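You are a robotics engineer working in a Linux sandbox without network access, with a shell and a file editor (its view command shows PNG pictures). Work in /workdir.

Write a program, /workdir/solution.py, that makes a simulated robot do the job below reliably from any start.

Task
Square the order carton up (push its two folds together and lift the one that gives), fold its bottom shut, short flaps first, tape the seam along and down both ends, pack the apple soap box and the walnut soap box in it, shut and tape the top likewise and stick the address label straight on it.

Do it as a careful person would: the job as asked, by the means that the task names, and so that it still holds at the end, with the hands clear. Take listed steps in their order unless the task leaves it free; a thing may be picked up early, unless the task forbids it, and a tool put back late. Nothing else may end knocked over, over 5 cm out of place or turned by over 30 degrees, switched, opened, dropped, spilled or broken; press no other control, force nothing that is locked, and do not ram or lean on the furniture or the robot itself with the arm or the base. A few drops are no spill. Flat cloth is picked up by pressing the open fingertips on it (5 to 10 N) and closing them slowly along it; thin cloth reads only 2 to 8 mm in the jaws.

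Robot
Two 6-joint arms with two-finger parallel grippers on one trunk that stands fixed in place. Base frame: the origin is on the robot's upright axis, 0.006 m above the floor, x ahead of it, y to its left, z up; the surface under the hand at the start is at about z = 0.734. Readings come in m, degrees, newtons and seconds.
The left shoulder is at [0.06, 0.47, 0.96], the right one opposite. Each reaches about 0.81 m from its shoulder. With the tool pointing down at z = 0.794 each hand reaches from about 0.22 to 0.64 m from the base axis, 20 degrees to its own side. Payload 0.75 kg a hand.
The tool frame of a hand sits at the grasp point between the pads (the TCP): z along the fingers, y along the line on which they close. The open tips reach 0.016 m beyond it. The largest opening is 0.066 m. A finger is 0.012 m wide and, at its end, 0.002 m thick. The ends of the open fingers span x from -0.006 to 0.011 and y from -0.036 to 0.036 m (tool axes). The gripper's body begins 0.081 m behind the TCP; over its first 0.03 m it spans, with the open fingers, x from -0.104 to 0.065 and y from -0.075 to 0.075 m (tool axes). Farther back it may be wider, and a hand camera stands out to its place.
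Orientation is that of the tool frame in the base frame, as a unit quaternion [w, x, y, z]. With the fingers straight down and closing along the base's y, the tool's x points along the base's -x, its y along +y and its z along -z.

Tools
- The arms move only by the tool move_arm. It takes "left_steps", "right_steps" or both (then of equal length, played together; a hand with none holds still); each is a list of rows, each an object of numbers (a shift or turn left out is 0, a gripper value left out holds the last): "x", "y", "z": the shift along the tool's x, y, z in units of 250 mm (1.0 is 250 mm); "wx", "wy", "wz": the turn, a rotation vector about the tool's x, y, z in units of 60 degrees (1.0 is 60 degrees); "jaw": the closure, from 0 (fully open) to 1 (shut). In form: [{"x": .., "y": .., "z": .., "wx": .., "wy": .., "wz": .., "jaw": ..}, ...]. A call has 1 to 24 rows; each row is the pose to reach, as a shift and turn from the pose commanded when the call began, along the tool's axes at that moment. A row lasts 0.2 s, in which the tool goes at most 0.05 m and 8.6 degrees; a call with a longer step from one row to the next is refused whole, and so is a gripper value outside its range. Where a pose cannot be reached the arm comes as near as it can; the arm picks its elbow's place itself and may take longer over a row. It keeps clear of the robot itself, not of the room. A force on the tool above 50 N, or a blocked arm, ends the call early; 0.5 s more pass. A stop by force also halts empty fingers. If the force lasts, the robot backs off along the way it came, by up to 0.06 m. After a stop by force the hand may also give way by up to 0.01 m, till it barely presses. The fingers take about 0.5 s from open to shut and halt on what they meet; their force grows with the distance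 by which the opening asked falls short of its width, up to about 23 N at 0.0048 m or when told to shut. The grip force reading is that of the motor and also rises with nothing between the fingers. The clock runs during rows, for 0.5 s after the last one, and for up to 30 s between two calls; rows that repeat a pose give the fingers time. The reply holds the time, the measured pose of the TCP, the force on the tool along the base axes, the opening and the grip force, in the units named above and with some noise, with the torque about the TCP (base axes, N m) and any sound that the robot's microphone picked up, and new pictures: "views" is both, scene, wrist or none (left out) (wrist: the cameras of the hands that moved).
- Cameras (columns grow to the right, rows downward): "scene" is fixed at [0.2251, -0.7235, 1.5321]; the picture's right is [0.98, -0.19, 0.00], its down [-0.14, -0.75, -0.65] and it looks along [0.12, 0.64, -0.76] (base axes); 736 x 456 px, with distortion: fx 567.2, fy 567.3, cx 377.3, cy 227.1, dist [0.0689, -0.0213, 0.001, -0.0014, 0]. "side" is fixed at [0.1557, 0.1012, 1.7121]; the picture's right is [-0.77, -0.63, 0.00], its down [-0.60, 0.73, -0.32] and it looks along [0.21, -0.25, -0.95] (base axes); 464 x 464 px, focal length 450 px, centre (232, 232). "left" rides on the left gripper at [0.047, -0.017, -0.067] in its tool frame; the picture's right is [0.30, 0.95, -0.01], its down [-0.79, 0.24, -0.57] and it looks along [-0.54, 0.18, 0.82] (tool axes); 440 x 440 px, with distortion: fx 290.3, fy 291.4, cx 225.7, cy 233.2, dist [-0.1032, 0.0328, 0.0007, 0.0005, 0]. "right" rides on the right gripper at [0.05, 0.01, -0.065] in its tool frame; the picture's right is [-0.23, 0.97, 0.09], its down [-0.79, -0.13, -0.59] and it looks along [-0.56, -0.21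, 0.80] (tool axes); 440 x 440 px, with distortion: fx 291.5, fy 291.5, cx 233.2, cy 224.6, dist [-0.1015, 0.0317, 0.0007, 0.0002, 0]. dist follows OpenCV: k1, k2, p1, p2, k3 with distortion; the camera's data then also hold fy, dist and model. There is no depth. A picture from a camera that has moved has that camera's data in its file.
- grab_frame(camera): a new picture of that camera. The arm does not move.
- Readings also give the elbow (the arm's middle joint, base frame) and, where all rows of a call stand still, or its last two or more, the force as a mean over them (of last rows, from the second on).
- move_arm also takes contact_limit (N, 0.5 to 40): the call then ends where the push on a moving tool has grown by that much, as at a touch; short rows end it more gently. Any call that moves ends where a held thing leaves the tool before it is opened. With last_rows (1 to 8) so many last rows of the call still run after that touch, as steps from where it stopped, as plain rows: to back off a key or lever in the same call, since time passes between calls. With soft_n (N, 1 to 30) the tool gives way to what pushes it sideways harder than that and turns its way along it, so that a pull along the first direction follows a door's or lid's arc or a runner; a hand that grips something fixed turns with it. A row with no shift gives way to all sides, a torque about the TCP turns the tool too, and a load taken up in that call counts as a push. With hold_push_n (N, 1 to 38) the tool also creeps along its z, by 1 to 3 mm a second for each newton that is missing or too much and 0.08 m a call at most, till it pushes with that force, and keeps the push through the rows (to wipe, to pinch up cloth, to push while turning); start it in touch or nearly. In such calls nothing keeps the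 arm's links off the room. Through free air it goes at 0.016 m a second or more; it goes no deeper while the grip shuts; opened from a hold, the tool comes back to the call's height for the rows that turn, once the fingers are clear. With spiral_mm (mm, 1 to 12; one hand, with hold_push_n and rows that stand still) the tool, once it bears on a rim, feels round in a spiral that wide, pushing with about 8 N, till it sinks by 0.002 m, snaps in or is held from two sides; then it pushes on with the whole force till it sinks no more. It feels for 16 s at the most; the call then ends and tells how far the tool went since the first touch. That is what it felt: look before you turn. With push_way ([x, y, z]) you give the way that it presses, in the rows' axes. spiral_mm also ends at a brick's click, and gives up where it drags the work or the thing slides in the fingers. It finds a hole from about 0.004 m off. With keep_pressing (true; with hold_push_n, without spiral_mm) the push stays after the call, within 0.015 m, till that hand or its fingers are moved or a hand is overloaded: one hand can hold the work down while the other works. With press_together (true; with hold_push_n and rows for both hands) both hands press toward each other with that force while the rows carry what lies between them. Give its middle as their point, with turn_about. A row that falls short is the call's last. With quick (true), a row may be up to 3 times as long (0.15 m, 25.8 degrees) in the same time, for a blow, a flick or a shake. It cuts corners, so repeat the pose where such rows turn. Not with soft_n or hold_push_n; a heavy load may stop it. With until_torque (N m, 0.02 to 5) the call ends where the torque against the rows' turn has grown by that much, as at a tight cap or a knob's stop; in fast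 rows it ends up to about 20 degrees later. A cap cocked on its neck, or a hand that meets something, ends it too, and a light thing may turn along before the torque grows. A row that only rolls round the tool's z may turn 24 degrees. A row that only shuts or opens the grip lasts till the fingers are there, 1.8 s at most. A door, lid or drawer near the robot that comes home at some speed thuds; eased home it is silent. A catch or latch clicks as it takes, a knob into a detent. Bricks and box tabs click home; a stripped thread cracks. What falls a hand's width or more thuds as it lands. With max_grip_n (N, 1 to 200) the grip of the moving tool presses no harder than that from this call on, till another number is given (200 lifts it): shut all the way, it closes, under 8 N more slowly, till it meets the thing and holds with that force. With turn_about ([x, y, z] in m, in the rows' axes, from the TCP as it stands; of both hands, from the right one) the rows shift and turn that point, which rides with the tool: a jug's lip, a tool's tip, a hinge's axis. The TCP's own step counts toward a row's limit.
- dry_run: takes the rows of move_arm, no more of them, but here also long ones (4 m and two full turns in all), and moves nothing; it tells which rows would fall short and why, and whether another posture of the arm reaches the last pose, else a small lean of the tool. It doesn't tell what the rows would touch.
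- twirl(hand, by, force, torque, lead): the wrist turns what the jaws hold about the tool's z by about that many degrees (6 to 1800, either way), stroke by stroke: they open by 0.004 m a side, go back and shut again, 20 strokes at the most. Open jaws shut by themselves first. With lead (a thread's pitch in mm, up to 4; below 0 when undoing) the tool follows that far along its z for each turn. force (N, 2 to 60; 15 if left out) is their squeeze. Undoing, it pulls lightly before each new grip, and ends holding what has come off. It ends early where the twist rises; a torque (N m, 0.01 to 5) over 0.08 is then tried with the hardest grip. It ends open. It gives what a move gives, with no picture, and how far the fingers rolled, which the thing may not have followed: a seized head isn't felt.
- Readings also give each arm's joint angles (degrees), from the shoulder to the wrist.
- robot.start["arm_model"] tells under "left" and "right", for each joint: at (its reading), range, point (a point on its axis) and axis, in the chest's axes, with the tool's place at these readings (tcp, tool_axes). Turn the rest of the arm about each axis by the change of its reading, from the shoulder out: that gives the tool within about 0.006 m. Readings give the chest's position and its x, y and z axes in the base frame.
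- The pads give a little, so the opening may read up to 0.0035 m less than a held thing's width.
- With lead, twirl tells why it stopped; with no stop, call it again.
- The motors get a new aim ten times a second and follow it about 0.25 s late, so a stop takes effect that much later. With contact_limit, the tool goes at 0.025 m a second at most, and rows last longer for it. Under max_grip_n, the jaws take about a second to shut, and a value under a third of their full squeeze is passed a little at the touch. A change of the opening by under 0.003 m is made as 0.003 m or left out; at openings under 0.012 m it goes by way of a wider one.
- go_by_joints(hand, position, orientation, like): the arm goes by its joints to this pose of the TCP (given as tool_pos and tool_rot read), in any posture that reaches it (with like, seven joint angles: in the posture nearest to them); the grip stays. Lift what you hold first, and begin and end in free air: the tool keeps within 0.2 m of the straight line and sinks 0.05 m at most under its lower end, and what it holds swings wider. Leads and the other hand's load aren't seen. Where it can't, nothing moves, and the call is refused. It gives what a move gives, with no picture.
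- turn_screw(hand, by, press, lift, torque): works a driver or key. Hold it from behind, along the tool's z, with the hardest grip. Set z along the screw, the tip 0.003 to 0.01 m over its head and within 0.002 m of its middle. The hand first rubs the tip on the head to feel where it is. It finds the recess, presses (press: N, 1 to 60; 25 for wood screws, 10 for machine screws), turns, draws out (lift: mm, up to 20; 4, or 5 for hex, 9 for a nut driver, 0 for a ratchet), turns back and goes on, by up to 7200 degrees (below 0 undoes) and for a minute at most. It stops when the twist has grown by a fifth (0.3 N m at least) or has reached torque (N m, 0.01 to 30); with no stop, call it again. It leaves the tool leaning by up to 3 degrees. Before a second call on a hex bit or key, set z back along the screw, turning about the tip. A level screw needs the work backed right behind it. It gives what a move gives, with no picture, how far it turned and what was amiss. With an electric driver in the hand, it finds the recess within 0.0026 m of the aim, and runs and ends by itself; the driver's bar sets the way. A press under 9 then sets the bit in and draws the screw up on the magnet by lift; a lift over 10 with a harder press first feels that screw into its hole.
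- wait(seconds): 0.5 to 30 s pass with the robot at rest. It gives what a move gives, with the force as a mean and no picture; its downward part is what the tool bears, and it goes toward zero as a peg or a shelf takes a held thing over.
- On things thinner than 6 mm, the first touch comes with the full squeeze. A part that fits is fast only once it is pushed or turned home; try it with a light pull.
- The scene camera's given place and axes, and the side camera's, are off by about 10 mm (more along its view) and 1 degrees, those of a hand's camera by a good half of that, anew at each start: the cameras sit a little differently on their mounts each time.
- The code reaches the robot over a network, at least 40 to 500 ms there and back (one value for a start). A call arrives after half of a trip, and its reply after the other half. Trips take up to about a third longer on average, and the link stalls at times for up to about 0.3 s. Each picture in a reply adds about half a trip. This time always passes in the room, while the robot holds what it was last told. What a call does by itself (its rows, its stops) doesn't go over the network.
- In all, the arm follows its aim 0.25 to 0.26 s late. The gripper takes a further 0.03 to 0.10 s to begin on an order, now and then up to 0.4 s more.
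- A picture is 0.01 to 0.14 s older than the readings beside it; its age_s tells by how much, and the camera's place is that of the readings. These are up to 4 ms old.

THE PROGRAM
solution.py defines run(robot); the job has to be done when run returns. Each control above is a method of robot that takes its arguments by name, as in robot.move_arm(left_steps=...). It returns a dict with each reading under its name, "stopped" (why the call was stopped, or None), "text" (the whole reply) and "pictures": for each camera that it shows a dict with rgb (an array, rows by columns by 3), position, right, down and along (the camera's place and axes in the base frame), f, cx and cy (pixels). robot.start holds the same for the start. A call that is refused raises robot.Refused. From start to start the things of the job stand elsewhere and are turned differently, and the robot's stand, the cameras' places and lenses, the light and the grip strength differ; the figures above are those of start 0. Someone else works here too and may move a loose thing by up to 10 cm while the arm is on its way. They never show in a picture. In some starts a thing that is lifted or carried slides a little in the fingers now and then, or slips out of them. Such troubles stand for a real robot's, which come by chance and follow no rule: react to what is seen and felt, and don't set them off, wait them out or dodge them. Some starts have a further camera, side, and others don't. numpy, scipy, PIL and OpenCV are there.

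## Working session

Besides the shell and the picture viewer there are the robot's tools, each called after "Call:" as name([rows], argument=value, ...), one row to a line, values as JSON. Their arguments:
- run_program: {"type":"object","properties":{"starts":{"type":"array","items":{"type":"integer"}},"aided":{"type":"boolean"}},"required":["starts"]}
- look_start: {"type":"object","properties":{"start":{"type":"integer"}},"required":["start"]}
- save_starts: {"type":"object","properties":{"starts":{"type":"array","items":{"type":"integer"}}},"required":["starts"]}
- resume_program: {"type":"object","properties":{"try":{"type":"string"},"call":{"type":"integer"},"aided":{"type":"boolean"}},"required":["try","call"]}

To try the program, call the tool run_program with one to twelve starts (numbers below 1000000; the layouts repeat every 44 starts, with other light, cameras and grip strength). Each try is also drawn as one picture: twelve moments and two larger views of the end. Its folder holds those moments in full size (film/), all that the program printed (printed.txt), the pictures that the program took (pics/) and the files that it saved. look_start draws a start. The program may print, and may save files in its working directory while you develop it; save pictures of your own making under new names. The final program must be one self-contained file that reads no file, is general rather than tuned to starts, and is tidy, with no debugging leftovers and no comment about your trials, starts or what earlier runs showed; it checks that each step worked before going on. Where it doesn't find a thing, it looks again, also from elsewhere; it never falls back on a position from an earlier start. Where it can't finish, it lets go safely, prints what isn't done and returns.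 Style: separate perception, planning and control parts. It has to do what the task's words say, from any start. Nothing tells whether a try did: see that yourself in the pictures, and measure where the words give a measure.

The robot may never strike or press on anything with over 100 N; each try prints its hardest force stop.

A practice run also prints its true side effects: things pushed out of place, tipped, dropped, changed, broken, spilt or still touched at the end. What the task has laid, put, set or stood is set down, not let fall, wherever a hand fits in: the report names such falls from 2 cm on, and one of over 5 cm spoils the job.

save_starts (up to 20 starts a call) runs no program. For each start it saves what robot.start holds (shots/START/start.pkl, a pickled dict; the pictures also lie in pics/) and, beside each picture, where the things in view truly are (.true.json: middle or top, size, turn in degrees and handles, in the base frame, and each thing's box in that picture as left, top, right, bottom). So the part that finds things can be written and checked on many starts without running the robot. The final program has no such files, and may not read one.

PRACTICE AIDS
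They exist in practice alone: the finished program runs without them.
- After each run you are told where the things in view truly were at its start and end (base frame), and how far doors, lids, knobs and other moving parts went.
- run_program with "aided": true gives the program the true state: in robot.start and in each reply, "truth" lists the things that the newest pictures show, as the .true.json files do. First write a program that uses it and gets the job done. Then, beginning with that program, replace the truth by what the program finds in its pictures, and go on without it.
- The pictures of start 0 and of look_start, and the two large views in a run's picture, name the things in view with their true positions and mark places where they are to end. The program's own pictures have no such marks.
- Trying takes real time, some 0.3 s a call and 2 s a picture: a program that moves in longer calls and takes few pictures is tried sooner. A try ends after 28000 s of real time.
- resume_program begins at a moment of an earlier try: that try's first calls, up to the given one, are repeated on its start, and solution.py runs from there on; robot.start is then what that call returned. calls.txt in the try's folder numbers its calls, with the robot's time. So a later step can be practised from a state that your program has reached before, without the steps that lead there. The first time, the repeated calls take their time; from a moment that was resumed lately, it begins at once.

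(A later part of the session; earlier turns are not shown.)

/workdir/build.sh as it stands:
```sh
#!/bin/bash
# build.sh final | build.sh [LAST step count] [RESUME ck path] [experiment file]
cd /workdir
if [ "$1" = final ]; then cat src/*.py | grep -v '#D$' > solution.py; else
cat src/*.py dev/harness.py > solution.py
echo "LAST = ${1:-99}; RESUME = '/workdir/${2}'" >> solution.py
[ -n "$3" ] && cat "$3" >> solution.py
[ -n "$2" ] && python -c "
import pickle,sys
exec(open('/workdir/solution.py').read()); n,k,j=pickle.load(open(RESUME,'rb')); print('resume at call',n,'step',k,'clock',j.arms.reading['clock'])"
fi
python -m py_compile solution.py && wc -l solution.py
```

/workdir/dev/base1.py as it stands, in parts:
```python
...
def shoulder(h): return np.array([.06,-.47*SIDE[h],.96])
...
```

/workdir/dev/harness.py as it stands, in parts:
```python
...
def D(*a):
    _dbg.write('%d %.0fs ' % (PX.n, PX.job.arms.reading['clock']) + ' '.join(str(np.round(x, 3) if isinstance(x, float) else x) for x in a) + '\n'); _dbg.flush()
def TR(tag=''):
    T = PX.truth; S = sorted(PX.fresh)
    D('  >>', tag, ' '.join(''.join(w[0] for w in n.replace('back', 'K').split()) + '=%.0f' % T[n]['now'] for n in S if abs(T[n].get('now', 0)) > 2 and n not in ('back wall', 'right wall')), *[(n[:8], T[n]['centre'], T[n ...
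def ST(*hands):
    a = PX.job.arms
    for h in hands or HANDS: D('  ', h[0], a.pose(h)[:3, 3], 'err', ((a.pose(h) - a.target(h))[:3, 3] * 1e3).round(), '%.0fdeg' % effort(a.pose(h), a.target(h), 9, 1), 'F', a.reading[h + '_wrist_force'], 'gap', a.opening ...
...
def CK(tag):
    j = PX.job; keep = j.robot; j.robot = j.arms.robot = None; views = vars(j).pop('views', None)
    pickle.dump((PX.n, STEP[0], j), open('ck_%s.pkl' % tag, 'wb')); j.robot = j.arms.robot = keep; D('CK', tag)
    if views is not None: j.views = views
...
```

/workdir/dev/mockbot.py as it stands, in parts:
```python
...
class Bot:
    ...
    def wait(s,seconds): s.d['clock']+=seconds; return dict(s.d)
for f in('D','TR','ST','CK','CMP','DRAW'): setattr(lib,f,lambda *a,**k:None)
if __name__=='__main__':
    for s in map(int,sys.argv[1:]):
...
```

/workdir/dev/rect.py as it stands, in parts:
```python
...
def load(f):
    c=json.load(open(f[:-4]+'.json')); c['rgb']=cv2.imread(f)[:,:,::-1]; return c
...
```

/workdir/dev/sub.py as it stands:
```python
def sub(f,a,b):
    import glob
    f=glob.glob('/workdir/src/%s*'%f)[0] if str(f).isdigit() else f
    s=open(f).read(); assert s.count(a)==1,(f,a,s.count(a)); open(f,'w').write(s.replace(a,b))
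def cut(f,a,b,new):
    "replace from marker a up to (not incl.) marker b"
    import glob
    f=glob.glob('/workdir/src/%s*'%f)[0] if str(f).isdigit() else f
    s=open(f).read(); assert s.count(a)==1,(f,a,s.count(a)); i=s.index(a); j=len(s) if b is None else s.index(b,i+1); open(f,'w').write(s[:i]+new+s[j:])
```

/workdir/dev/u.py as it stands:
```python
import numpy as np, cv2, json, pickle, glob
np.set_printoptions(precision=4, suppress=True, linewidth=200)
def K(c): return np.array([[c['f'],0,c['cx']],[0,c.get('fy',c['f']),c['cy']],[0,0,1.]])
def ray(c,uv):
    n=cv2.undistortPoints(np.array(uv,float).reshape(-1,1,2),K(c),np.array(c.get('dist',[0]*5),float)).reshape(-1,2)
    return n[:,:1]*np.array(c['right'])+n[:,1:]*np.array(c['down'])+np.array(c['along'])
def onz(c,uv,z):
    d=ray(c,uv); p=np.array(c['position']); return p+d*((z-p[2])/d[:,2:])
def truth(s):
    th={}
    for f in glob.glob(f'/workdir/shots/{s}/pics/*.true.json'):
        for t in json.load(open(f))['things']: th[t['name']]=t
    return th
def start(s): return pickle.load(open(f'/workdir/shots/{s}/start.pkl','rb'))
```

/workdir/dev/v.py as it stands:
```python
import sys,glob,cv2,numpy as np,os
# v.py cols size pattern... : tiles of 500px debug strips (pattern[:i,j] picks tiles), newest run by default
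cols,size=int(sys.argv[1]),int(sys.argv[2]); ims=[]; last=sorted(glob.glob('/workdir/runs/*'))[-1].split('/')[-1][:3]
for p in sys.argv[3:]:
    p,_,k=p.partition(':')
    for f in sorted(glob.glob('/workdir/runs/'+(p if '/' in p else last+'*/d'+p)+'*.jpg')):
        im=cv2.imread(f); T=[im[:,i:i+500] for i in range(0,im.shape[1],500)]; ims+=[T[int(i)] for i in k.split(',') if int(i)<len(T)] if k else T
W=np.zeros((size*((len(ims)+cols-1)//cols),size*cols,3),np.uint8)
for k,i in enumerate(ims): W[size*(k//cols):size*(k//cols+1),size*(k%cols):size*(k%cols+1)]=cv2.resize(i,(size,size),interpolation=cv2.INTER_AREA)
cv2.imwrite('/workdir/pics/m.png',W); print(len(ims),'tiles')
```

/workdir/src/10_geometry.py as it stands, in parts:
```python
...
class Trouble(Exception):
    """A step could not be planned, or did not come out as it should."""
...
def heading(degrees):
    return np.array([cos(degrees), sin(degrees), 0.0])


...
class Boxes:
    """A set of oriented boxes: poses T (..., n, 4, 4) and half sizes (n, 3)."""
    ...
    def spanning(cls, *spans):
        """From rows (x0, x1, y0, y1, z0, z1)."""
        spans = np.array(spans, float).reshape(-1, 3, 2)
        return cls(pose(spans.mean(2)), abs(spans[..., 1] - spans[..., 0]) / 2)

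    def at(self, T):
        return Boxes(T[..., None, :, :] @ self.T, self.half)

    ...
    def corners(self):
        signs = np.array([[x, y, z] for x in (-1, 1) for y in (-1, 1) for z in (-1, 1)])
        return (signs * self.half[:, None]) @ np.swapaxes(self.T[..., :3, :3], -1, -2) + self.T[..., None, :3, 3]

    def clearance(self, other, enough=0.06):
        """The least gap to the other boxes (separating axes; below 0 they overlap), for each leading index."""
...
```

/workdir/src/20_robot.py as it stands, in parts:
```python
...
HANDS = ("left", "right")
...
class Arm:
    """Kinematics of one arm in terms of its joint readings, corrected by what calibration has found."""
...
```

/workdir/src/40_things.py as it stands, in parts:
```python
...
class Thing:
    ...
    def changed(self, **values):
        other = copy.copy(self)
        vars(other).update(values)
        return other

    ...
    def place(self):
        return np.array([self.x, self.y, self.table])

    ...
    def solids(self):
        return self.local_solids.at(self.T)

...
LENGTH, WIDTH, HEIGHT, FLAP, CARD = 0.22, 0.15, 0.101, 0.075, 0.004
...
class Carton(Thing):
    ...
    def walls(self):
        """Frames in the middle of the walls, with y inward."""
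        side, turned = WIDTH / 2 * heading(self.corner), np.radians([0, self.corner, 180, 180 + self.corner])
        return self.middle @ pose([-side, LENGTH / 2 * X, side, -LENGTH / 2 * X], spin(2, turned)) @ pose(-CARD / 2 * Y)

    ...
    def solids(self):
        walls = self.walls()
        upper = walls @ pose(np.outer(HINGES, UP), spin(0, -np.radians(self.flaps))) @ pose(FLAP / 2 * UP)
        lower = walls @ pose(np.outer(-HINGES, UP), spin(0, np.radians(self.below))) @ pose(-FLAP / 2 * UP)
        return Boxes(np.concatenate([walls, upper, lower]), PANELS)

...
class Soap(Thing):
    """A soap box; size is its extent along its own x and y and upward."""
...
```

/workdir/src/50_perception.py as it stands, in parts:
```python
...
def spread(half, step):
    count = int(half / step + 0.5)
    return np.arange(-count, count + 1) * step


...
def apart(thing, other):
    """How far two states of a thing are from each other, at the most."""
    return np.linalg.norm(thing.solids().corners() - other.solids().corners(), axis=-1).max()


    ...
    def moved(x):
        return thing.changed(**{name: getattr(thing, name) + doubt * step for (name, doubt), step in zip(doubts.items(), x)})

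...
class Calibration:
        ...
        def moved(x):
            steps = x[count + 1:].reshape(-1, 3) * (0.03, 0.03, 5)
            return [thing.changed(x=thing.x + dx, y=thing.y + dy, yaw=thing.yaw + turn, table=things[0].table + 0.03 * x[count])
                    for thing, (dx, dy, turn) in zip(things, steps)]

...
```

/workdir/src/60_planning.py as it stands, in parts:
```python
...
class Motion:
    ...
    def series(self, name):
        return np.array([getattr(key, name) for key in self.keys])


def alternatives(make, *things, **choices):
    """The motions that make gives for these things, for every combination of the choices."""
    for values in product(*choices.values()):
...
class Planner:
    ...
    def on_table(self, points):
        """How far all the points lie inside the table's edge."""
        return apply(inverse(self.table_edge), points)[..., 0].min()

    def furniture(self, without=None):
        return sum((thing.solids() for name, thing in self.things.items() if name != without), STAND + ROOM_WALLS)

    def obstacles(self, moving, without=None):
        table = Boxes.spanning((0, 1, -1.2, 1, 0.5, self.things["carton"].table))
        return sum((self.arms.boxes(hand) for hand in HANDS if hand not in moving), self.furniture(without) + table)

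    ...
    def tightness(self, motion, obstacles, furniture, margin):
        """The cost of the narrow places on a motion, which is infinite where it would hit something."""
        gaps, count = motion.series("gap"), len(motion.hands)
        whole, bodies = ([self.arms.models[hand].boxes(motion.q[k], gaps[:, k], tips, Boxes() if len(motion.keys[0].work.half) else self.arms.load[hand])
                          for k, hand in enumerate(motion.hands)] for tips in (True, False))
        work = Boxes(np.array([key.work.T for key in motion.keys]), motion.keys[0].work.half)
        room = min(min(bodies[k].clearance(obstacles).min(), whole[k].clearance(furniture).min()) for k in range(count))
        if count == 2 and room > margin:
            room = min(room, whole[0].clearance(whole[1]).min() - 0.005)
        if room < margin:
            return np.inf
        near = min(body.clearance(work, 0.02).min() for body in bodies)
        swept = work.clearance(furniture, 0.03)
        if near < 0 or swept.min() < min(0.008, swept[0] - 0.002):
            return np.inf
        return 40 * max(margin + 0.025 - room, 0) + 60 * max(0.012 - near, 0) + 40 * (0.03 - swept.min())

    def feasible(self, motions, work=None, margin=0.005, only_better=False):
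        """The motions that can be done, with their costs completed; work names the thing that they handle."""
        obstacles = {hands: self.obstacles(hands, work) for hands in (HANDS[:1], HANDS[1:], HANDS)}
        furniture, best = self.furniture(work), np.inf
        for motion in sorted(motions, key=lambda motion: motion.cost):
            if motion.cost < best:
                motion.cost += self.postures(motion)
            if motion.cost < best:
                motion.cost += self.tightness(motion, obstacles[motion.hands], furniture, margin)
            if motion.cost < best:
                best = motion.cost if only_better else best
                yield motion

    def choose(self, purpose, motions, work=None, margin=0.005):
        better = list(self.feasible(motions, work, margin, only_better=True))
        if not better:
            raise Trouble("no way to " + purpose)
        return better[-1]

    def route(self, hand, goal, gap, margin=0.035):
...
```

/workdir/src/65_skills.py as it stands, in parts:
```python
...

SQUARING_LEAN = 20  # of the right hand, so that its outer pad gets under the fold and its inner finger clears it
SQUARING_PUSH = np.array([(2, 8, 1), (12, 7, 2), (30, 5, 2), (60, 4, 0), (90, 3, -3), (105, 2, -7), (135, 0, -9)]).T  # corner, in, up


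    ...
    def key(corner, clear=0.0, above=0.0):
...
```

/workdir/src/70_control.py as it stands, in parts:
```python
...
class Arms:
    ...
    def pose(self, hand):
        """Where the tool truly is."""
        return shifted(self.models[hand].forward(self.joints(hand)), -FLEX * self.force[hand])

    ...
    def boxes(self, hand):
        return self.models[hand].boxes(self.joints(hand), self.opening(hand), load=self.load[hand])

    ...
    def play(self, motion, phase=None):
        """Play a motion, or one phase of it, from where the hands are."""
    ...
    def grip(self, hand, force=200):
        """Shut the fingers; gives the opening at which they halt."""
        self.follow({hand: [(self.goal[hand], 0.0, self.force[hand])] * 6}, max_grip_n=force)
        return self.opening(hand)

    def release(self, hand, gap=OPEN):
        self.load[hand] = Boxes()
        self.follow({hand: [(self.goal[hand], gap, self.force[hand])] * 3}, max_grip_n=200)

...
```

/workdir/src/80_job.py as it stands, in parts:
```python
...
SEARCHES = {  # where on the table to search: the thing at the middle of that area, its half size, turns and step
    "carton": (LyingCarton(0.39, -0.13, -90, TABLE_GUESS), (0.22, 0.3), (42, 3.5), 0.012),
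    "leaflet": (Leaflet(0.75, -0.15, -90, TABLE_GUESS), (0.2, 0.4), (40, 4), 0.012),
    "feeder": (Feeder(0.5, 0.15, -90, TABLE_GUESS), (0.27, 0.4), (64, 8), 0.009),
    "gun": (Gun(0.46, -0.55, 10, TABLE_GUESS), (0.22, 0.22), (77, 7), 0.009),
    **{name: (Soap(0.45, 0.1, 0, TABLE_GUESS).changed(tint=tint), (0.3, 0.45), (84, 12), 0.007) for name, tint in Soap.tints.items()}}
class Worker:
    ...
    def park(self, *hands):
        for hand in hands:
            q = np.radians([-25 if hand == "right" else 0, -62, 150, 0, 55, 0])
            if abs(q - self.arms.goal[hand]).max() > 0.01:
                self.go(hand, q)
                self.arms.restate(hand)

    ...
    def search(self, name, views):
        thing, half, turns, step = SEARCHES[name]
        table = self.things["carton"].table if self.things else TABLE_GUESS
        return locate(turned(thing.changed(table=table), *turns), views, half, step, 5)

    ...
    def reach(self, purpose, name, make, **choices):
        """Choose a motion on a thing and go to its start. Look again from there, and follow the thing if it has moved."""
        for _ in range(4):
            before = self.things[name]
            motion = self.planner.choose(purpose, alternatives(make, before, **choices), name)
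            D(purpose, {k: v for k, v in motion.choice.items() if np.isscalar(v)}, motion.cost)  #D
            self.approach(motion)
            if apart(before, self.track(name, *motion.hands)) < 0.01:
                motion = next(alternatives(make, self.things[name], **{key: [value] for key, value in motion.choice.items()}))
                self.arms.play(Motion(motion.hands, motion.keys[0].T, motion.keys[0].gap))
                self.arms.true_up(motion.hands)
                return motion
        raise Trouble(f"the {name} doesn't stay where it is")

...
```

```bash
cd /workdir/dev; python - <<'E'
from sub import *
sub(60,"def furniture(self, without=None):","def furniture(self, without=()):")
sub(60,"if name != without)","if name not in without)")
sub(60,"def obstacles(self, moving, without=None):","def obstacles(self, moving, without=()):")
sub(60,"def feasible(self, motions, work=None,","def feasible(self, motions, without=(),")
sub(60,"; work names the thing that they handle.","; the things named don't count as obstacles.")
sub(60,"self.obstacles(hands, work)","self.obstacles(hands, without)")
sub(60,"self.furniture(work), np.inf","self.furniture(without), np.inf")
sub(60,'''    def choose(self, purpose, motions, work=None, margin=0.005):
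        better = list(self.feasible(motions, work, margin, only_better=True))
        if not better:
            raise Trouble("no way to " + purpose)
        return better[-1]
''','''    def best(self, motions, without=(), margin=0.005):
        return min(self.feasible(motions, without, margin, only_better=True), key=lambda motion: motion.cost, default=None)

    def choose(self, purpose, motions, without=(), margin=0.005):
        motion = self.best(motions, without, margin)
        if not motion:
            raise Trouble("no way to " + purpose)
        return motion

    def swept(self, motion):
        """The space that arms and work take up, key by key."""
        gaps = motion.series("gap").T
        return sum((self.arms.models[hand].boxes(q, gap) for hand, q, gap in zip(motion.hands, motion.q, gaps)), motion.work())
''')
sub(60,"        work = Boxes(np.array([key.work.T for key in motion.keys]), motion.keys[0].work.half)\n","        work = motion.work()\n")
sub(60,'''for key in self.keys])
''','''for key in self.keys])

    def work(self):
        return Boxes(np.array([key.work.T for key in self.keys]), self.keys[0].work.half)
''')
sub(80,"alternatives(make, before, **choices), name)","alternatives(make, before, **choices), [name])")
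open('../src/65_skills.py','a').write('''

SQUARING_CHOICES = dict(along=(0, -0.03, 0.03), shift=(0, 0.04, 0.08), lean=(15, 40), swing=(0, 25), roll=(1, -1), side=(-1,), until=(105, 95))


def squaring_plan(planner, carton):
    """Where to square the carton up, if the soap boxes are out of the way, and the motions that this takes."""
    loose = ("carton", *Soap.tints)
    needs = Boxes.spanning((-0.2, -0.11, -0.08, 0.03, 0, 0.1), (0.26, 0.35, -0.04, 0.04, 0, 0.15), (-0.13, 0.26, -0.13, 0.13, 0, 0.15))
    goals = [carton.moved(by) for by in product(spread(0.15, 0.025), repeat=2) if np.hypot(*by) > 0.02]
    T, furniture = np.array([goal.T for goal in goals]), planner.furniture(loose)
    costs = sum(weight * (0.02 - needs[k:k + 1].at(T).clearance(furniture, 0.02)) for k, weight in enumerate((15, 40, 60)))
    costs += 25 * np.maximum(np.linalg.norm((T @ [-LENGTH / 2, 0, 0, 1])[:, :2] - Arm("left").shoulder[:2], axis=1) - 0.6, 0)
    costs += [3 * apart(goal, carton) + 200 * max(0.07 - planner.on_table(goal.walls()[:, :3, 3]), 0) for goal in goals]
    plans = []
    for goal in [carton] + [goals[k] for k in np.argsort(costs)[:10]]:
        motions = [] if goal is carton else [planner.best(alternatives(dragging, carton, goal=[goal], **DRAGGING_CHOICES), loose)]
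        if all(motions):
            motions.append(planner.best(alternatives(squaring, goal, **SQUARING_CHOICES), loose))
        if all(motions):
            plans.append((motions[-1].cost + 0.8 * len(motions), goal, motions))
            if len(plans) == 3 or motions[-1].cost < 3.2:
                break
    if not plans:
        raise Trouble("no room to square the carton up")
    return min(plans, key=lambda plan: plan[0])[1:]


def free_places(planner, name, zones, spots, count=6):
    """The nearest of the spots where a soap box is clear of the zones and the other things."""
    soap, furniture, places = planner.things[name], planner.furniture([name]), []
    for (x, y), turn in product(spots, (0, 45, -45, 90, -90)):
        goal = soap.changed(x=x, y=y, yaw=soap.yaw + turn)
        room = min(goal.solids().clearance(zone, 0.07).min() for zone in (furniture, *zones))
        if room > 0.03 and planner.on_table(goal.solids().corners()) > 0.012:
            places.append(goal.changed(cost=2 * np.linalg.norm(goal.place - soap.place) + abs(turn) / 300 + 15 * (0.07 - room)))
    return sorted(places, key=lambda place: place.cost)[:count]
''')
sub(65,'''

SQUARING_LEAN =''','''

DRAGGING_CHOICES = dict(hand=HANDS, lean=(0, 20, 35), roll=(0, 60, -60))
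SQUARING_LEAN =''')
E
cat > ../src/85_steps.py <<'E'


class Job(Worker):
    """The steps of the job. Each looks, plans, acts and checks what came of it."""

    def steps(self):
        return [("find the things", self.survey), ("make room", self.make_room), ("square the carton up", self.square)]

    def move_soap(self, name, goals):
        motion = self.reach(f"move the {name} soap", name, moving_soap, hand=HANDS, side=(1, -1), lean=(0, 20, 40), tilt=(0, 10),
                            goal=goals, height=(0.025, 0.045, 0.09))
        hand, = motion.hands
        self.arms.play(motion, 0)
        D("grip", self.arms.grip(hand, 10))  #D
        self.arms.play(motion, 1)
        ST(hand)  #D
        self.arms.release(hand)
        self.arms.play(motion, 2)
        self.things[name] = motion.choice["goal"]
        self.track(name, hand)
        self.park(hand)

    def clear_away(self, motions):
        """Put the soap boxes aside that are in the way of these motions."""
        zones = [self.planner.swept(motion) for motion in motions]
        for name in sorted(Soap.tints, key=lambda name: -self.things[name].y):
            if min(self.things[name].solids().clearance(zone).min() for zone in zones) < 0.02:
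                spots = np.array(list(product(np.arange(0.26, 0.62, 0.04), np.arange(0.0, 0.44, 0.04))))
                near = [spots[np.linalg.norm(spots - Arm(hand).shoulder[:2], axis=1) < 0.56] for hand in HANDS]
                self.move_soap(name, [place for spots in near for place in free_places(self.planner, name, zones, spots)])

    def make_room(self):
        for _ in range(4):
            goal, motions = squaring_plan(self.planner, self.things["carton"])
            D("goal", goal.place, [m.cost for m in motions])  #D
            self.clear_away(motions)
            if len(motions) == 1:
                return
            motion = self.reach("slide the carton", "carton", dragging, goal=[goal], **DRAGGING_CHOICES)
            self.arms.play(motion)
            self.track("carton", *motion.hands, x=goal.x, y=goal.y)
            self.park(*motion.hands)

    def square(self):
        motion = self.reach("square the carton up", "carton", squaring, **SQUARING_CHOICES)
        self.arms.play(motion, 0)
        ST(); self.track("carton", *HANDS); TR()  #D
        self.arms.play(motion, 1)
        ST(); self.track("carton", *HANDS, corner=30); TR(); CK("a")  #D
        self.arms.play(motion, 2)
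        ST(); self.look(*HANDS); TR()  #D
        self.arms.wait(6)
        self.arms.play(motion, 3)
        self.things["carton"] = self.things["carton"].moved(motion.choice["shift"] * heading(self.things["carton"].yaw))
        self.track("carton", *HANDS, corner=78); TR()
E
cat > mock.py <<'E'
from mockbot import *
from multiprocessing import Pool
import traceback,lib
LL=pickle.load(open('/workdir/dev/layouts.pkl','rb'))
class MJob(Job):
    def look(s,*h,**k): return []
    def view(s,c,*a,**k): return Job.view(s,c,*a,**k) if a else None
    def track(s,name,*h,**e): s.things[name]=s.things[name].changed(**e); return s.things[name]
    def survey(s):
        for n in SEARCHES: s.things[n]=SEARCHES[n][0].changed(**dict(zip(('x','y','yaw','table'),LL[s.s][n])))
        s.planner.table_edge=pose((min(t.solids().corners()[...,0].min() for t in s.things.values())-.01,0,0)); s.park(*HANDS)
exec(open('/workdir/dev/mock_more.py').read())
def one(a):
    s,first,last=a; L=[]; t0=time.time(); lib.D=lambda *x:L.append(' '.join(str(list(y.values()) if isinstance(y,dict) else np.round(y,2) if isinstance(y,(float,list,np.ndarray)) else y) for y in x))
    if first:
        try: j=pickle.load(open(f'/tmp/mock_{s}_{first}.pkl','rb'))
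        except FileNotFoundError: return f'{s} no state'
    else: j=MJob(Bot(s)); j.s=s
    try:
        for k,(w,step) in list(enumerate(j.steps()))[first:last]:
            import os
            if os.path.exists(f'/tmp/mock_{s}_{k+1}.pkl'): os.remove(f'/tmp/mock_{s}_{k+1}.pkl')
            step(); pickle.dump(j,open(f'/tmp/mock_{s}_{k+1}.pkl','wb'))
    except Trouble as e: L.append('TROUBLE '+str(e))
    except Exception: L.append(traceback.format_exc())
    if os.environ.get('G'): L=[l for l in L if re.search(os.environ['G']+'|TROUBLE|Trace',l)]
    return f'{s:2d} {j.robot.d["clock"]:.0f}s cpu{time.time()-t0:.0f} '+' | '.join(L).replace("'","").replace('np.float64','')
if __name__=='__main__':
    import os; first,last=map(int,sys.argv[1:3])
    for r in Pool(2).imap(one,[(s,first,last) for s in (list(map(int,sys.argv[3:])) or range(40))]): print(r)
E
touch mock_more.py; sed -i '1i import os; os.environ["OMP_NUM_THREADS"]=os.environ["OPENBLAS_NUM_THREADS"]="1"' lib.py; G='goal|soap' python mock.py 0 3 | sed 's/move the //g'
```

```text
 0 8s cpu14 goal [ 0.36 -0.17  0.73] [0.78 3.9 ] | TROUBLE no way to walnut soap
 1 68s cpu3 goal [ 0.39 -0.27  0.73] [2.88] | apple soap [left, -1, 20, 0, 0.025] 1.44
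 2 45s cpu3 goal [ 0.39 -0.11  0.74] [2.28]
 3 47s cpu3 goal [ 0.4  -0.08  0.74] [2.44]
 4 68s cpu4 goal [ 0.44 -0.1   0.74] [3.11] | walnut soap [left, 1, 0, 0, 0.09] 2.02
 5 8s cpu12 goal [ 0.35 -0.06  0.73] [0.63 3.92] | TROUBLE no way to apple soap
 6 67s cpu5 goal [ 0.39 -0.13  0.74] [3.67] | apple soap [left, -1, 0, 0, 0.025] 2.15
 7 80s cpu6 goal [ 0.38 -0.15  0.75] [0.29 2.51] | apple soap [left, 1, 0, 0, 0.045] 2.27 | goal [ 0.38 -0.15  0.75] [2.51]
 8 65s cpu3 goal [ 0.47 -0.08  0.74] [2.95] | walnut soap [left, -1, 0, 0, 0.025] 0.83
 9 83s cpu6 goal [ 0.35 -0.12  0.74] [0.28 2.32] | walnut soap [left, 1, 0, 0, 0.09] 1.78 | goal [ 0.35 -0.12  0.74] [2.32]
10 92s cpu18 goal [ 0.35 -0.08  0.74] [1.14 3.31] | walnut soap [left, -1, 0, 0, 0.09] 1.77 | goal [ 0.35 -0.08  0.74] [3.31]
11 70s cpu4 goal [ 0.36 -0.    0.74] [2.57] | walnut soap [left, -1, 0, 0, 0.09] 3.06
12 85s cpu5 goal [ 0.39 -0.15  0.73] [0.53 2.3 ] | apple soap [left, -1, 20, 0, 0.025] 1.65 | goal [ 0.39 -0.15  0.73] [2.3]
13 103s cpu7 goal [0.42 0.08 0.74] [0.77 2.53] | walnut soap [left, 1, 0, 0, 0.025] 1.5 | apple soap [left, -1, 0, 0, 0.025] 2.02 | goal [0.42 0.08 0.74] [2.53]
14 81s cpu6 goal [ 0.37 -0.12  0.73] [0.65 3.15] | walnut soap [left, 1, 0, 0, 0.025] 1.84 | goal [ 0.37 -0.12  0.73] [3.15]
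15 70s cpu3 goal [ 0.42 -0.18  0.75] [2.72] | walnut soap [left, 1, 20, 0, 0.09] 3.08
16 71s cpu3 goal [ 0.35 -0.2   0.73] [2.5] | walnut soap [left, 1, 0, 0, 0.09] 1.57
17 70s cpu3 goal [ 0.43 -0.18  0.74] [2.94] | apple soap [left, 1, 0, 10, 0.09] 3.06
18 8s cpu8 TROUBLE no room to square the carton up
19 8s cpu4 goal [ 0.45 -0.12  0.73] [0.34 3.68] | TROUBLE no way to walnut soap
20 8s cpu2 TROUBLE no room to square the carton up
21 68s cpu3 goal [ 0.36 -0.17  0.73] [2.14] | apple soap [left, 1, 0, 0, 0.025] 1.0
22 86s cpu6 goal [ 0.36 -0.    0.74] [0.54 2.48] | apple soap [left, -1, 0, 0, 0.09] 1.28 | goal [ 0.36 -0.    0.74] [2.48]
23 107s cpu7 goal [ 0.41 -0.13  0.74] [1.04 2.99] | walnut soap [left, -1, 0, 0, 0.025] 1.46 | apple soap [left, -1, 0, 0, 0.09] 1.56 | goal [ 0.41 -0.13  0.74] [2.99]
24 71s cpu3 goal [ 0.35 -0.16  0.74] [1.97] | apple soap [left, 1, 0, 0, 0.09] 1.34
25 82s cpu6 goal [ 0.38 -0.05  0.74] [0.33 2.66] | walnut soap [left, -1, 0, 0, 0.025] 0.88 | goal [ 0.38 -0.05  0.74] [2.66]
26 8s cpu3 goal [0.36 0.01 0.75] [1.26 2.71] | TROUBLE no way to apple soap
27 70s cpu4 goal [ 0.41 -0.14  0.74] [2.59] | apple soap [left, 1, 0, 10, 0.09] 3.83
28 89s cpu4 goal [ 0.39 -0.15  0.74] [1.65] | apple soap [left, -1, 0, 0, 0.025] 1.54 | walnut soap [left, 1, 0, 10, 0.025] 1.56
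29 8s cpu12 TROUBLE no room to square the carton up
30 27s cpu4 goal [ 0.44 -0.09  0.74] [0.33 2.53] | apple soap [left, 1, 0, 0, 0.025] 1.19 | TROUBLE no way to walnut soap
31 29s cpu4 goal [ 0.39 -0.14  0.74] [0.29 2.47] | walnut soap [left, 1, 20, 0, 0.025] 1.83 | TROUBLE no way to apple soap
32 85s cpu6 goal [ 0.39 -0.11  0.74] [0.3  2.65] | walnut soap [left, -1, 0, 0, 0.09] 2.56 | goal [ 0.39 -0.11  0.74] [2.65]
33 85s cpu4 goal [ 0.38 -0.11  0.74] [2.02] | apple soap [left, -1, 0, 0, 0.025] 0.7 | walnut soap [left, 1, 20, 0, 0.025] 1.82
34 64s cpu6 goal [ 0.39 -0.15  0.75] [3.4] | walnut soap [left, 1, 0, 0, 0.025] 2.21
35 64s cpu7 goal [ 0.39 -0.05  0.73] [0.93 4.12] | goal [ 0.39 -0.05  0.73] [4.12]
36 8s cpu4 goal [ 0.42 -0.08  0.74] [0.41 2.37] | TROUBLE no way to walnut soap
37 83s cpu6 goal [ 0.37 -0.02  0.74] [0.77 2.1 ] | walnut soap [left, -1, 0, 0, 0.045] 1.2 | goal [ 0.37 -0.02  0.74] [2.1]
38 70s cpu3 goal [ 0.42 -0.11  0.75] [2.05] | walnut soap [left, 1, 0, 0, 0.09] 2.0
39 86s cpu6 goal [ 0.39 -0.1   0.75] [0.31 2.56] | apple soap [left, 1, 0, 0, 0.09] 1.5 | goal [ 0.39 -0.1   0.75] [2.56]
```

```bash
cd /workdir; ./build.sh
```

```text
1675 solution.py
```

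Call:
run_program(starts=[3,12], aided=true)

```text
start 3: the program ran to its end; ended at 135 s after 74 calls; force stops 0; side effects: order box right is still touched; order box left is still touched; picture: runs/043_start3/film.png
truly, at the start (base frame, m): order carton middle [0.403, -0.085, 0.739], turned -82.0 degrees; apple soap box middle [0.366, 0.352, 0.752], turned -157.0 degrees; order carton inside top [0.359, -0.091, 0.816], turned -82.0 degrees; walnut soap box middle [0.364, 0.217, 0.752], turned 119.0 degrees; address label middle [0.533, 0.14, 0.813], turned -75.0 degrees; order carton left bottom flap middle [0.314, -0.062, 0.746], turned to 0.0 degrees (shut 90.0, open 0.0); order carton left wall middle [0.398, -0.05, 0.746], turned to 2.0 degrees (shut 90.0, open 0.0); order carton front bottom flap middle [0.316, -0.098, 0.739], turned to 0.0 degrees (shut 90.0, open 0.0); order carton left top flap middle [0.482, -0.038, 0.746], turned to 0.0 degrees (shut 90.0, open 0.0); order carton front top flap middle [0.491, -0.072, 0.739], turned to 0.0 degrees (shut 90.0, open 0.0); order carton back bottom flap middle [0.337, -0.246, 0.748], turned to 0.0 degrees (shut 90.0, open 0.0); order carton back wall middle [0.425, -0.233, 0.748], turned to 178.0 degrees (shut 90.0, open 0.0); label feeder middle [0.558, 0.146, 0.775], turned -75.0 degrees; order carton right bottom flap middle [0.346, -0.28, 0.742], turned to -0.0 degrees (shut 90.0, open 0.0); order carton right wall middle [0.43, -0.268, 0.742], turned to 2.0 degrees (shut 90.0, open 0.0); order carton back top flap middle [0.513, -0.22, 0.748], turned to 0.0 degrees (shut 90.0, open 0.0)
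truly, at the end (base frame, m): order carton middle [0.409, -0.066, 0.776], turned -79.0 degrees; apple soap box middle [0.366, 0.352, 0.752], turned -157.0 degrees; order carton inside top [0.36, -0.049, 0.848], turned -79.0 degrees; walnut soap box middle [0.364, 0.217, 0.752], turned 119.0 degrees; address label middle [0.533, 0.14, 0.813], turned -75.0 degrees; order carton right wall middle [0.443, -0.236, 0.841], turned to 2.0 degrees (shut 90.0, open 0.0); order carton left wall middle [0.402, -0.031, 0.771], turned to 2.0 degrees (shut 90.0, open 0.0); order carton back wall middle [0.436, -0.201, 0.836], turned to 178.0 degrees (shut 90.0, open 0.0); order carton right bottom flap middle [0.359, -0.252, 0.841], turned to -0.0 degrees (shut 90.0, open 0.0); order carton right top flap middle [0.526, -0.22, 0.841], turned to -0.0 degrees (shut 90.0, open 0.0); order carton left bottom flap middle [0.319, -0.048, 0.771], turned to 0.0 degrees (shut 90.0, open 0.0); order carton left top flap middle [0.486, -0.015, 0.771], turned to 0.0 degrees (shut 90.0, open 0.0); order carton back bottom flap middle [0.349, -0.219, 0.836], turned to 0.0 degrees (shut 90.0, open 0.0); order carton back top flap middle [0.523, -0.184, 0.836], turned to 0.0 degrees (shut 90.0, open 0.0); order carton front bottom flap middle [0.322, -0.083, 0.776], turned to -0.0 degrees (shut 90.0, open 0.0); order carton front top flap middle [0.496, -0.049, 0.776], turned to 0.0 degrees (shut 90.0, open 0.0)
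truly, parts that move: order carton left bottom flap turns from 90 (shut) to 0 (open) degrees: 0 at the start, 0 to 0 on the way, 0 at the end; order carton left wall turns from 90 (shut) to 0 (open) degrees: 2 at the start, 2 to 2 on the way, 2 at the end; order carton front bottom flap turns from 90 (shut) to 0 (open) degrees: 0 at the start, 0 to 0 on the way, -0 at the end; order carton left top flap turns from 90 (shut) to 0 (open) degrees: 0 at the start, 0 to 0 on the way, 0 at the end; order carton front top flap turns from 90 (shut) to 0 (open) degrees: 0 at the start, 0 to 0 on the way, 0 at the end; order carton back bottom flap turns from 90 (shut) to 0 (open) degrees: 0 at the start, 0 to 0 on the way, 0 at the end; order carton back wall turns from 90 (shut) to 0 (open) degrees: 178 at the start, 178 to 178 on the way, 178 at the end; order carton right bottom flap turns from 90 (shut) to 0 (open) degrees: -0 at the start, -0 to -0 on the way, -0 at the end
FAILED in step 2 Trouble('stopped in row 14 (right hand): the arm was blocked (hand on something outside); the commanded pose is now the measured one')
clock 135 calls 74 cpu 19

start 12: the program ran to its end; ended at 151 s after 73 calls; force stops 0; side effects: none; picture: runs/043_start12/film.png
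truly, at the start (base frame, m): order carton middle [0.419, -0.273, 0.732], turned -76.0 degrees; apple soap box middle [0.407, 0.004, 0.745], turned 90.0 degrees; order carton inside top [0.376, -0.283, 0.808], turned -76.0 degrees; walnut soap box middle [0.506, 0.127, 0.745], turned -142.0 degrees; address label middle [0.602, 0.031, 0.805], turned -81.0 degrees; order carton left wall middle [0.411, -0.238, 0.738], turned to 2.0 degrees (shut 90.0, open 0.0); order carton left bottom flap middle [0.328, -0.259, 0.738], turned to 0.0 degrees (shut 90.0, open 0.0); order carton front bottom flap middle [0.333, -0.294, 0.732], turned to 0.0 degrees (shut 90.0, open 0.0); order carton left top flap middle [0.493, -0.218, 0.738], turned to 0.0 degrees (shut 90.0, open 0.0); order carton front top flap middle [0.505, -0.251, 0.732], turned to 0.0 degrees (shut 90.0, open 0.0); order carton back wall middle [0.455, -0.418, 0.741], turned to 178.0 degrees (shut 90.0, open 0.0); order carton back bottom flap middle [0.369, -0.439, 0.741], turned to 0.0 degrees (shut 90.0, open 0.0); order carton back top flap middle [0.541, -0.397, 0.741], turned to 0.0 degrees (shut 90.0, open 0.0); red tape gun middle [0.433, -0.607, 0.759], turned -27.0 degrees; carton leaflet middle [0.744, -0.47, 0.863], turned -88.0 degrees; label feeder middle [0.628, 0.035, 0.767], turned -81.0 degrees
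truly, at the end (base frame, m): order carton middle [0.419, -0.273, 0.732], turned -76.0 degrees; apple soap box middle [0.407, 0.004, 0.745], turned 90.0 degrees; order carton inside top [0.376, -0.283, 0.808], turned -76.0 degrees; walnut soap box middle [0.506, 0.127, 0.745], turned -142.0 degrees; address label middle [0.602, 0.031, 0.805], turned -81.0 degrees; order carton back bottom flap middle [0.369, -0.439, 0.741], turned to 0.0 degrees (shut 90.0, open 0.0); red tape gun middle [0.433, -0.607, 0.759], turned -27.0 degrees; order carton back wall middle [0.455, -0.418, 0.741], turned to 178.0 degrees (shut 90.0, open 0.0); order carton front bottom flap middle [0.333, -0.294, 0.732], turned to 0.0 degrees (shut 90.0, open 0.0); order carton left bottom flap middle [0.328, -0.259, 0.738], turned to 0.0 degrees (shut 90.0, open 0.0); order carton back top flap middle [0.541, -0.397, 0.741], turned to 0.0 degrees (shut 90.0, open 0.0); order carton left wall middle [0.411, -0.238, 0.738], turned to 2.0 degrees (shut 90.0, open 0.0)
truly, parts that move: order carton left wall turns from 90 (shut) to 0 (open) degrees: 2 at the start, 2 to 2 on the way, 2 at the end; order carton left bottom flap turns from 90 (shut) to 0 (open) degrees: 0 at the start, 0 to 0 on the way, 0 at the end; order carton front bottom flap turns from 90 (shut) to 0 (open) degrees: 0 at the start, 0 to 0 on the way, 0 at the end; order carton left top flap turns from 90 (shut) to 0 (open) degrees: 0 at the start, 0 to 0 on the way, 0 at the end; order carton front top flap turns from 90 (shut) to 0 (open) degrees: 0 at the start, 0 to 0 on the way, 0 at the end; order carton back wall turns from 90 (shut) to 0 (open) degrees: 178 at the start, 178 to 178 on the way, 178 at the end; order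 carton back bottom flap turns from 90 (shut) to 0 (open) degrees: 0 at the start, 0 to 0 on the way, 0 at the end; order carton back top flap turns from 90 (shut) to 0 (open) degrees: 0 at the start, 0 to 0 on the way, 0 at the end
FAILED in step 0 Trouble('not to be found: feeder, apple')
clock 151 calls 73 cpu 23
```

```bash
cd /workdir; cat > dev/d.sh <<'E'
#!/bin/bash
# d.sh [from step] [start glob] [width]: compact debug log of the newest run
R=${R:-$(ls /workdir/runs | tail -1 | cut -c1-3)}
for f in /workdir/runs/${R}_start${2:-*}/dbg.txt; do echo "## $f" | cut -d/ -f4; awk -v k=${1:-0} '/===== /{s=$4} (s==""||s>=k){print}' $f | sed -E "s/'//g; s/, table: [0-9.]+//; s/flap([0-3]): /f\1:/g; s/: /:/g; s/, / /g; s/  +/ /g; s/([ :([-])0\./\1./g" | cut -c1-${3:-230}; done
E
chmod +x dev/d.sh; dev/d.sh 1
```

```text
043_start12
043_start3
52 99s ===== 1 make room
52 99s goal [ .403 -.084 .737] [np.float64(2.5248830951771826)]
52 99s CK 2
52 99s ===== 2 square the carton up
52 99s square the carton up {along:0 shift:.08 lean:15 swing:0 roll:1 side:-1 until:105} 2.525
58 116s see carton {x:.402 y:-.084 yaw:-81.4} agr [(.85 137) (.9 172) (.74 124) (.78 43)] res .93 err [-1. 1. .] .6
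63 123s l [.381 .044 .755] err [-2. 3. 2.] 0deg F [-2.1 3.5 2.3] gap .05
63 123s r [ .438 -.327 .764] err [-1. -. -.] 0deg F [.3 .6 2.0] gap .066
67 123s see carton {x:.402 y:-.084 yaw:-81.9} agr [(.82 136) (.91 184) (.71 58) (.6 41)] res .92 err [-1. 1. .] .1
67 123s >> (order ca [.403 -.085 .739] -82.0 0)
69 130s l [.383 .037 .758] err [-. -3. 4.] 1deg F [1.3 3.1 6.9] gap .05
69 130s r [ .44 -.304 .837] err [ 7. -13. 3.] 2deg F [1.2 -10.2 -2.9] gap .066
73 130s see carton {x:.407 y:-.084 yaw:-80.9 corner:15.9 f0:1.8 f1:-.0 f2:-4.2 f3:.1} agr [(.48 163) (.63 162) (.15 26) (.25 27)] res .93 err [ 2. -6. -22.] .1
73 130s >> (order ca [.405 -.078 .761] -81.0 12)
73 130s CK a
74 130s ! stopped in row 14 (right hand):the arm was blocked (hand on something outside); the commanded pose is now the measured one 
74 135s Traceback (most recent call last):
 File "solution.py" line 1670 in run
 STEP[0] = k; D(===== k words); step(); STEP[0] = k + 1; CK(str(k + 1))
 ~~~~^^
 File "solution.py" line 1582 in square
 self.arms.play(motion 2)
 ~~~~~~~~~~~~~~^^^^^^^^^^^
 File "solution.py" line 1344 in play
 self.follow(tracks)
 ~~~~~~~~~~~^^^^^^^^
 File "solution.py" line 1297 in follow
 rows = rows[self.send(hands rows[:24] **options):]
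 ~~~~~~~~~^^^^^^^^^^^^^^^^^^^^^^^^^^^^^
 File "solution.py" line 1315 in send
 raise (Slipped if "left the tool" in stopped else Trouble)(stopped)
sol.Trouble:stopped in row 14 (right hand):the arm was blocked (hand on something outside); the commanded pose is now the measured one
```

```bash
cd /workdir; dev/d.sh 0 12 330 | grep see | head -8; python dev/v.py 5 300 '043_start12/d05*_feeder' '043_start12/d05*_apple'
```

```text
41 86s see carton {x:.417 y:-.281 yaw:-76.2} agr [(.93 147) (.87 270) (.88 181) (.91 181) (.91 181) (.9 181) (.9 181) (.91 181) (.82 277) (.84 202) (.8 213) (.88 237) (.79 146) (.84 203) (.85 241) (.77 202)] res .93 err [-2. -8. -3.] -.2
53 105s see leaflet {x:.744 y:-.476 yaw:-86.0} agr [(.62 120) (.46 120) (.0 0) (.29 9) (.42 44)] res .60
53 105s see feeder {x:.628 y:.027 yaw:-80.2} agr [(.68 177) (.48 154) (.0 0) (.15 173) (.0 0)] res .84 err [-. -8. -2.] .8
53 105s see gun {x:.431 y:-.613 yaw:-27.2} agr [(.59 159) (.66 159) (.0 0) (.0 0) (.75 149)] res .74 err [-2. -6. -3.] -.2
53 105s see apple {x:.415 y:.001 yaw:-89.2} agr [(.2 96) (.37 96) (.31 96) (.33 95) (.0 0)] res .61 err [ 8. -3. -3.] .8
53 105s see walnut {x:.504 y:.115 yaw:37.8} agr [(.57 96) (.74 74) (.0 0) (.23 80) (.0 0)] res .56 err [ -2. -12. -3.] -.2
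63 128s see feeder {x:.63 y:.026 yaw:-80.6} agr [(.64 177) (.53 154) (.0 0) (.17 173) (.0 0) (.0 0) (.1 173) (.0 0)] res .84 err [ 2. -9. -2.] .4
63 128s see apple {x:.417 y:.001 yaw:-89.4} agr [(.2 96) (.35 96) (.29 96) (.33 95) (.0 0) (.19 64) (.24 64) (.0 0)] res .54 err [10. -3. -3.] .6
10 tiles
```

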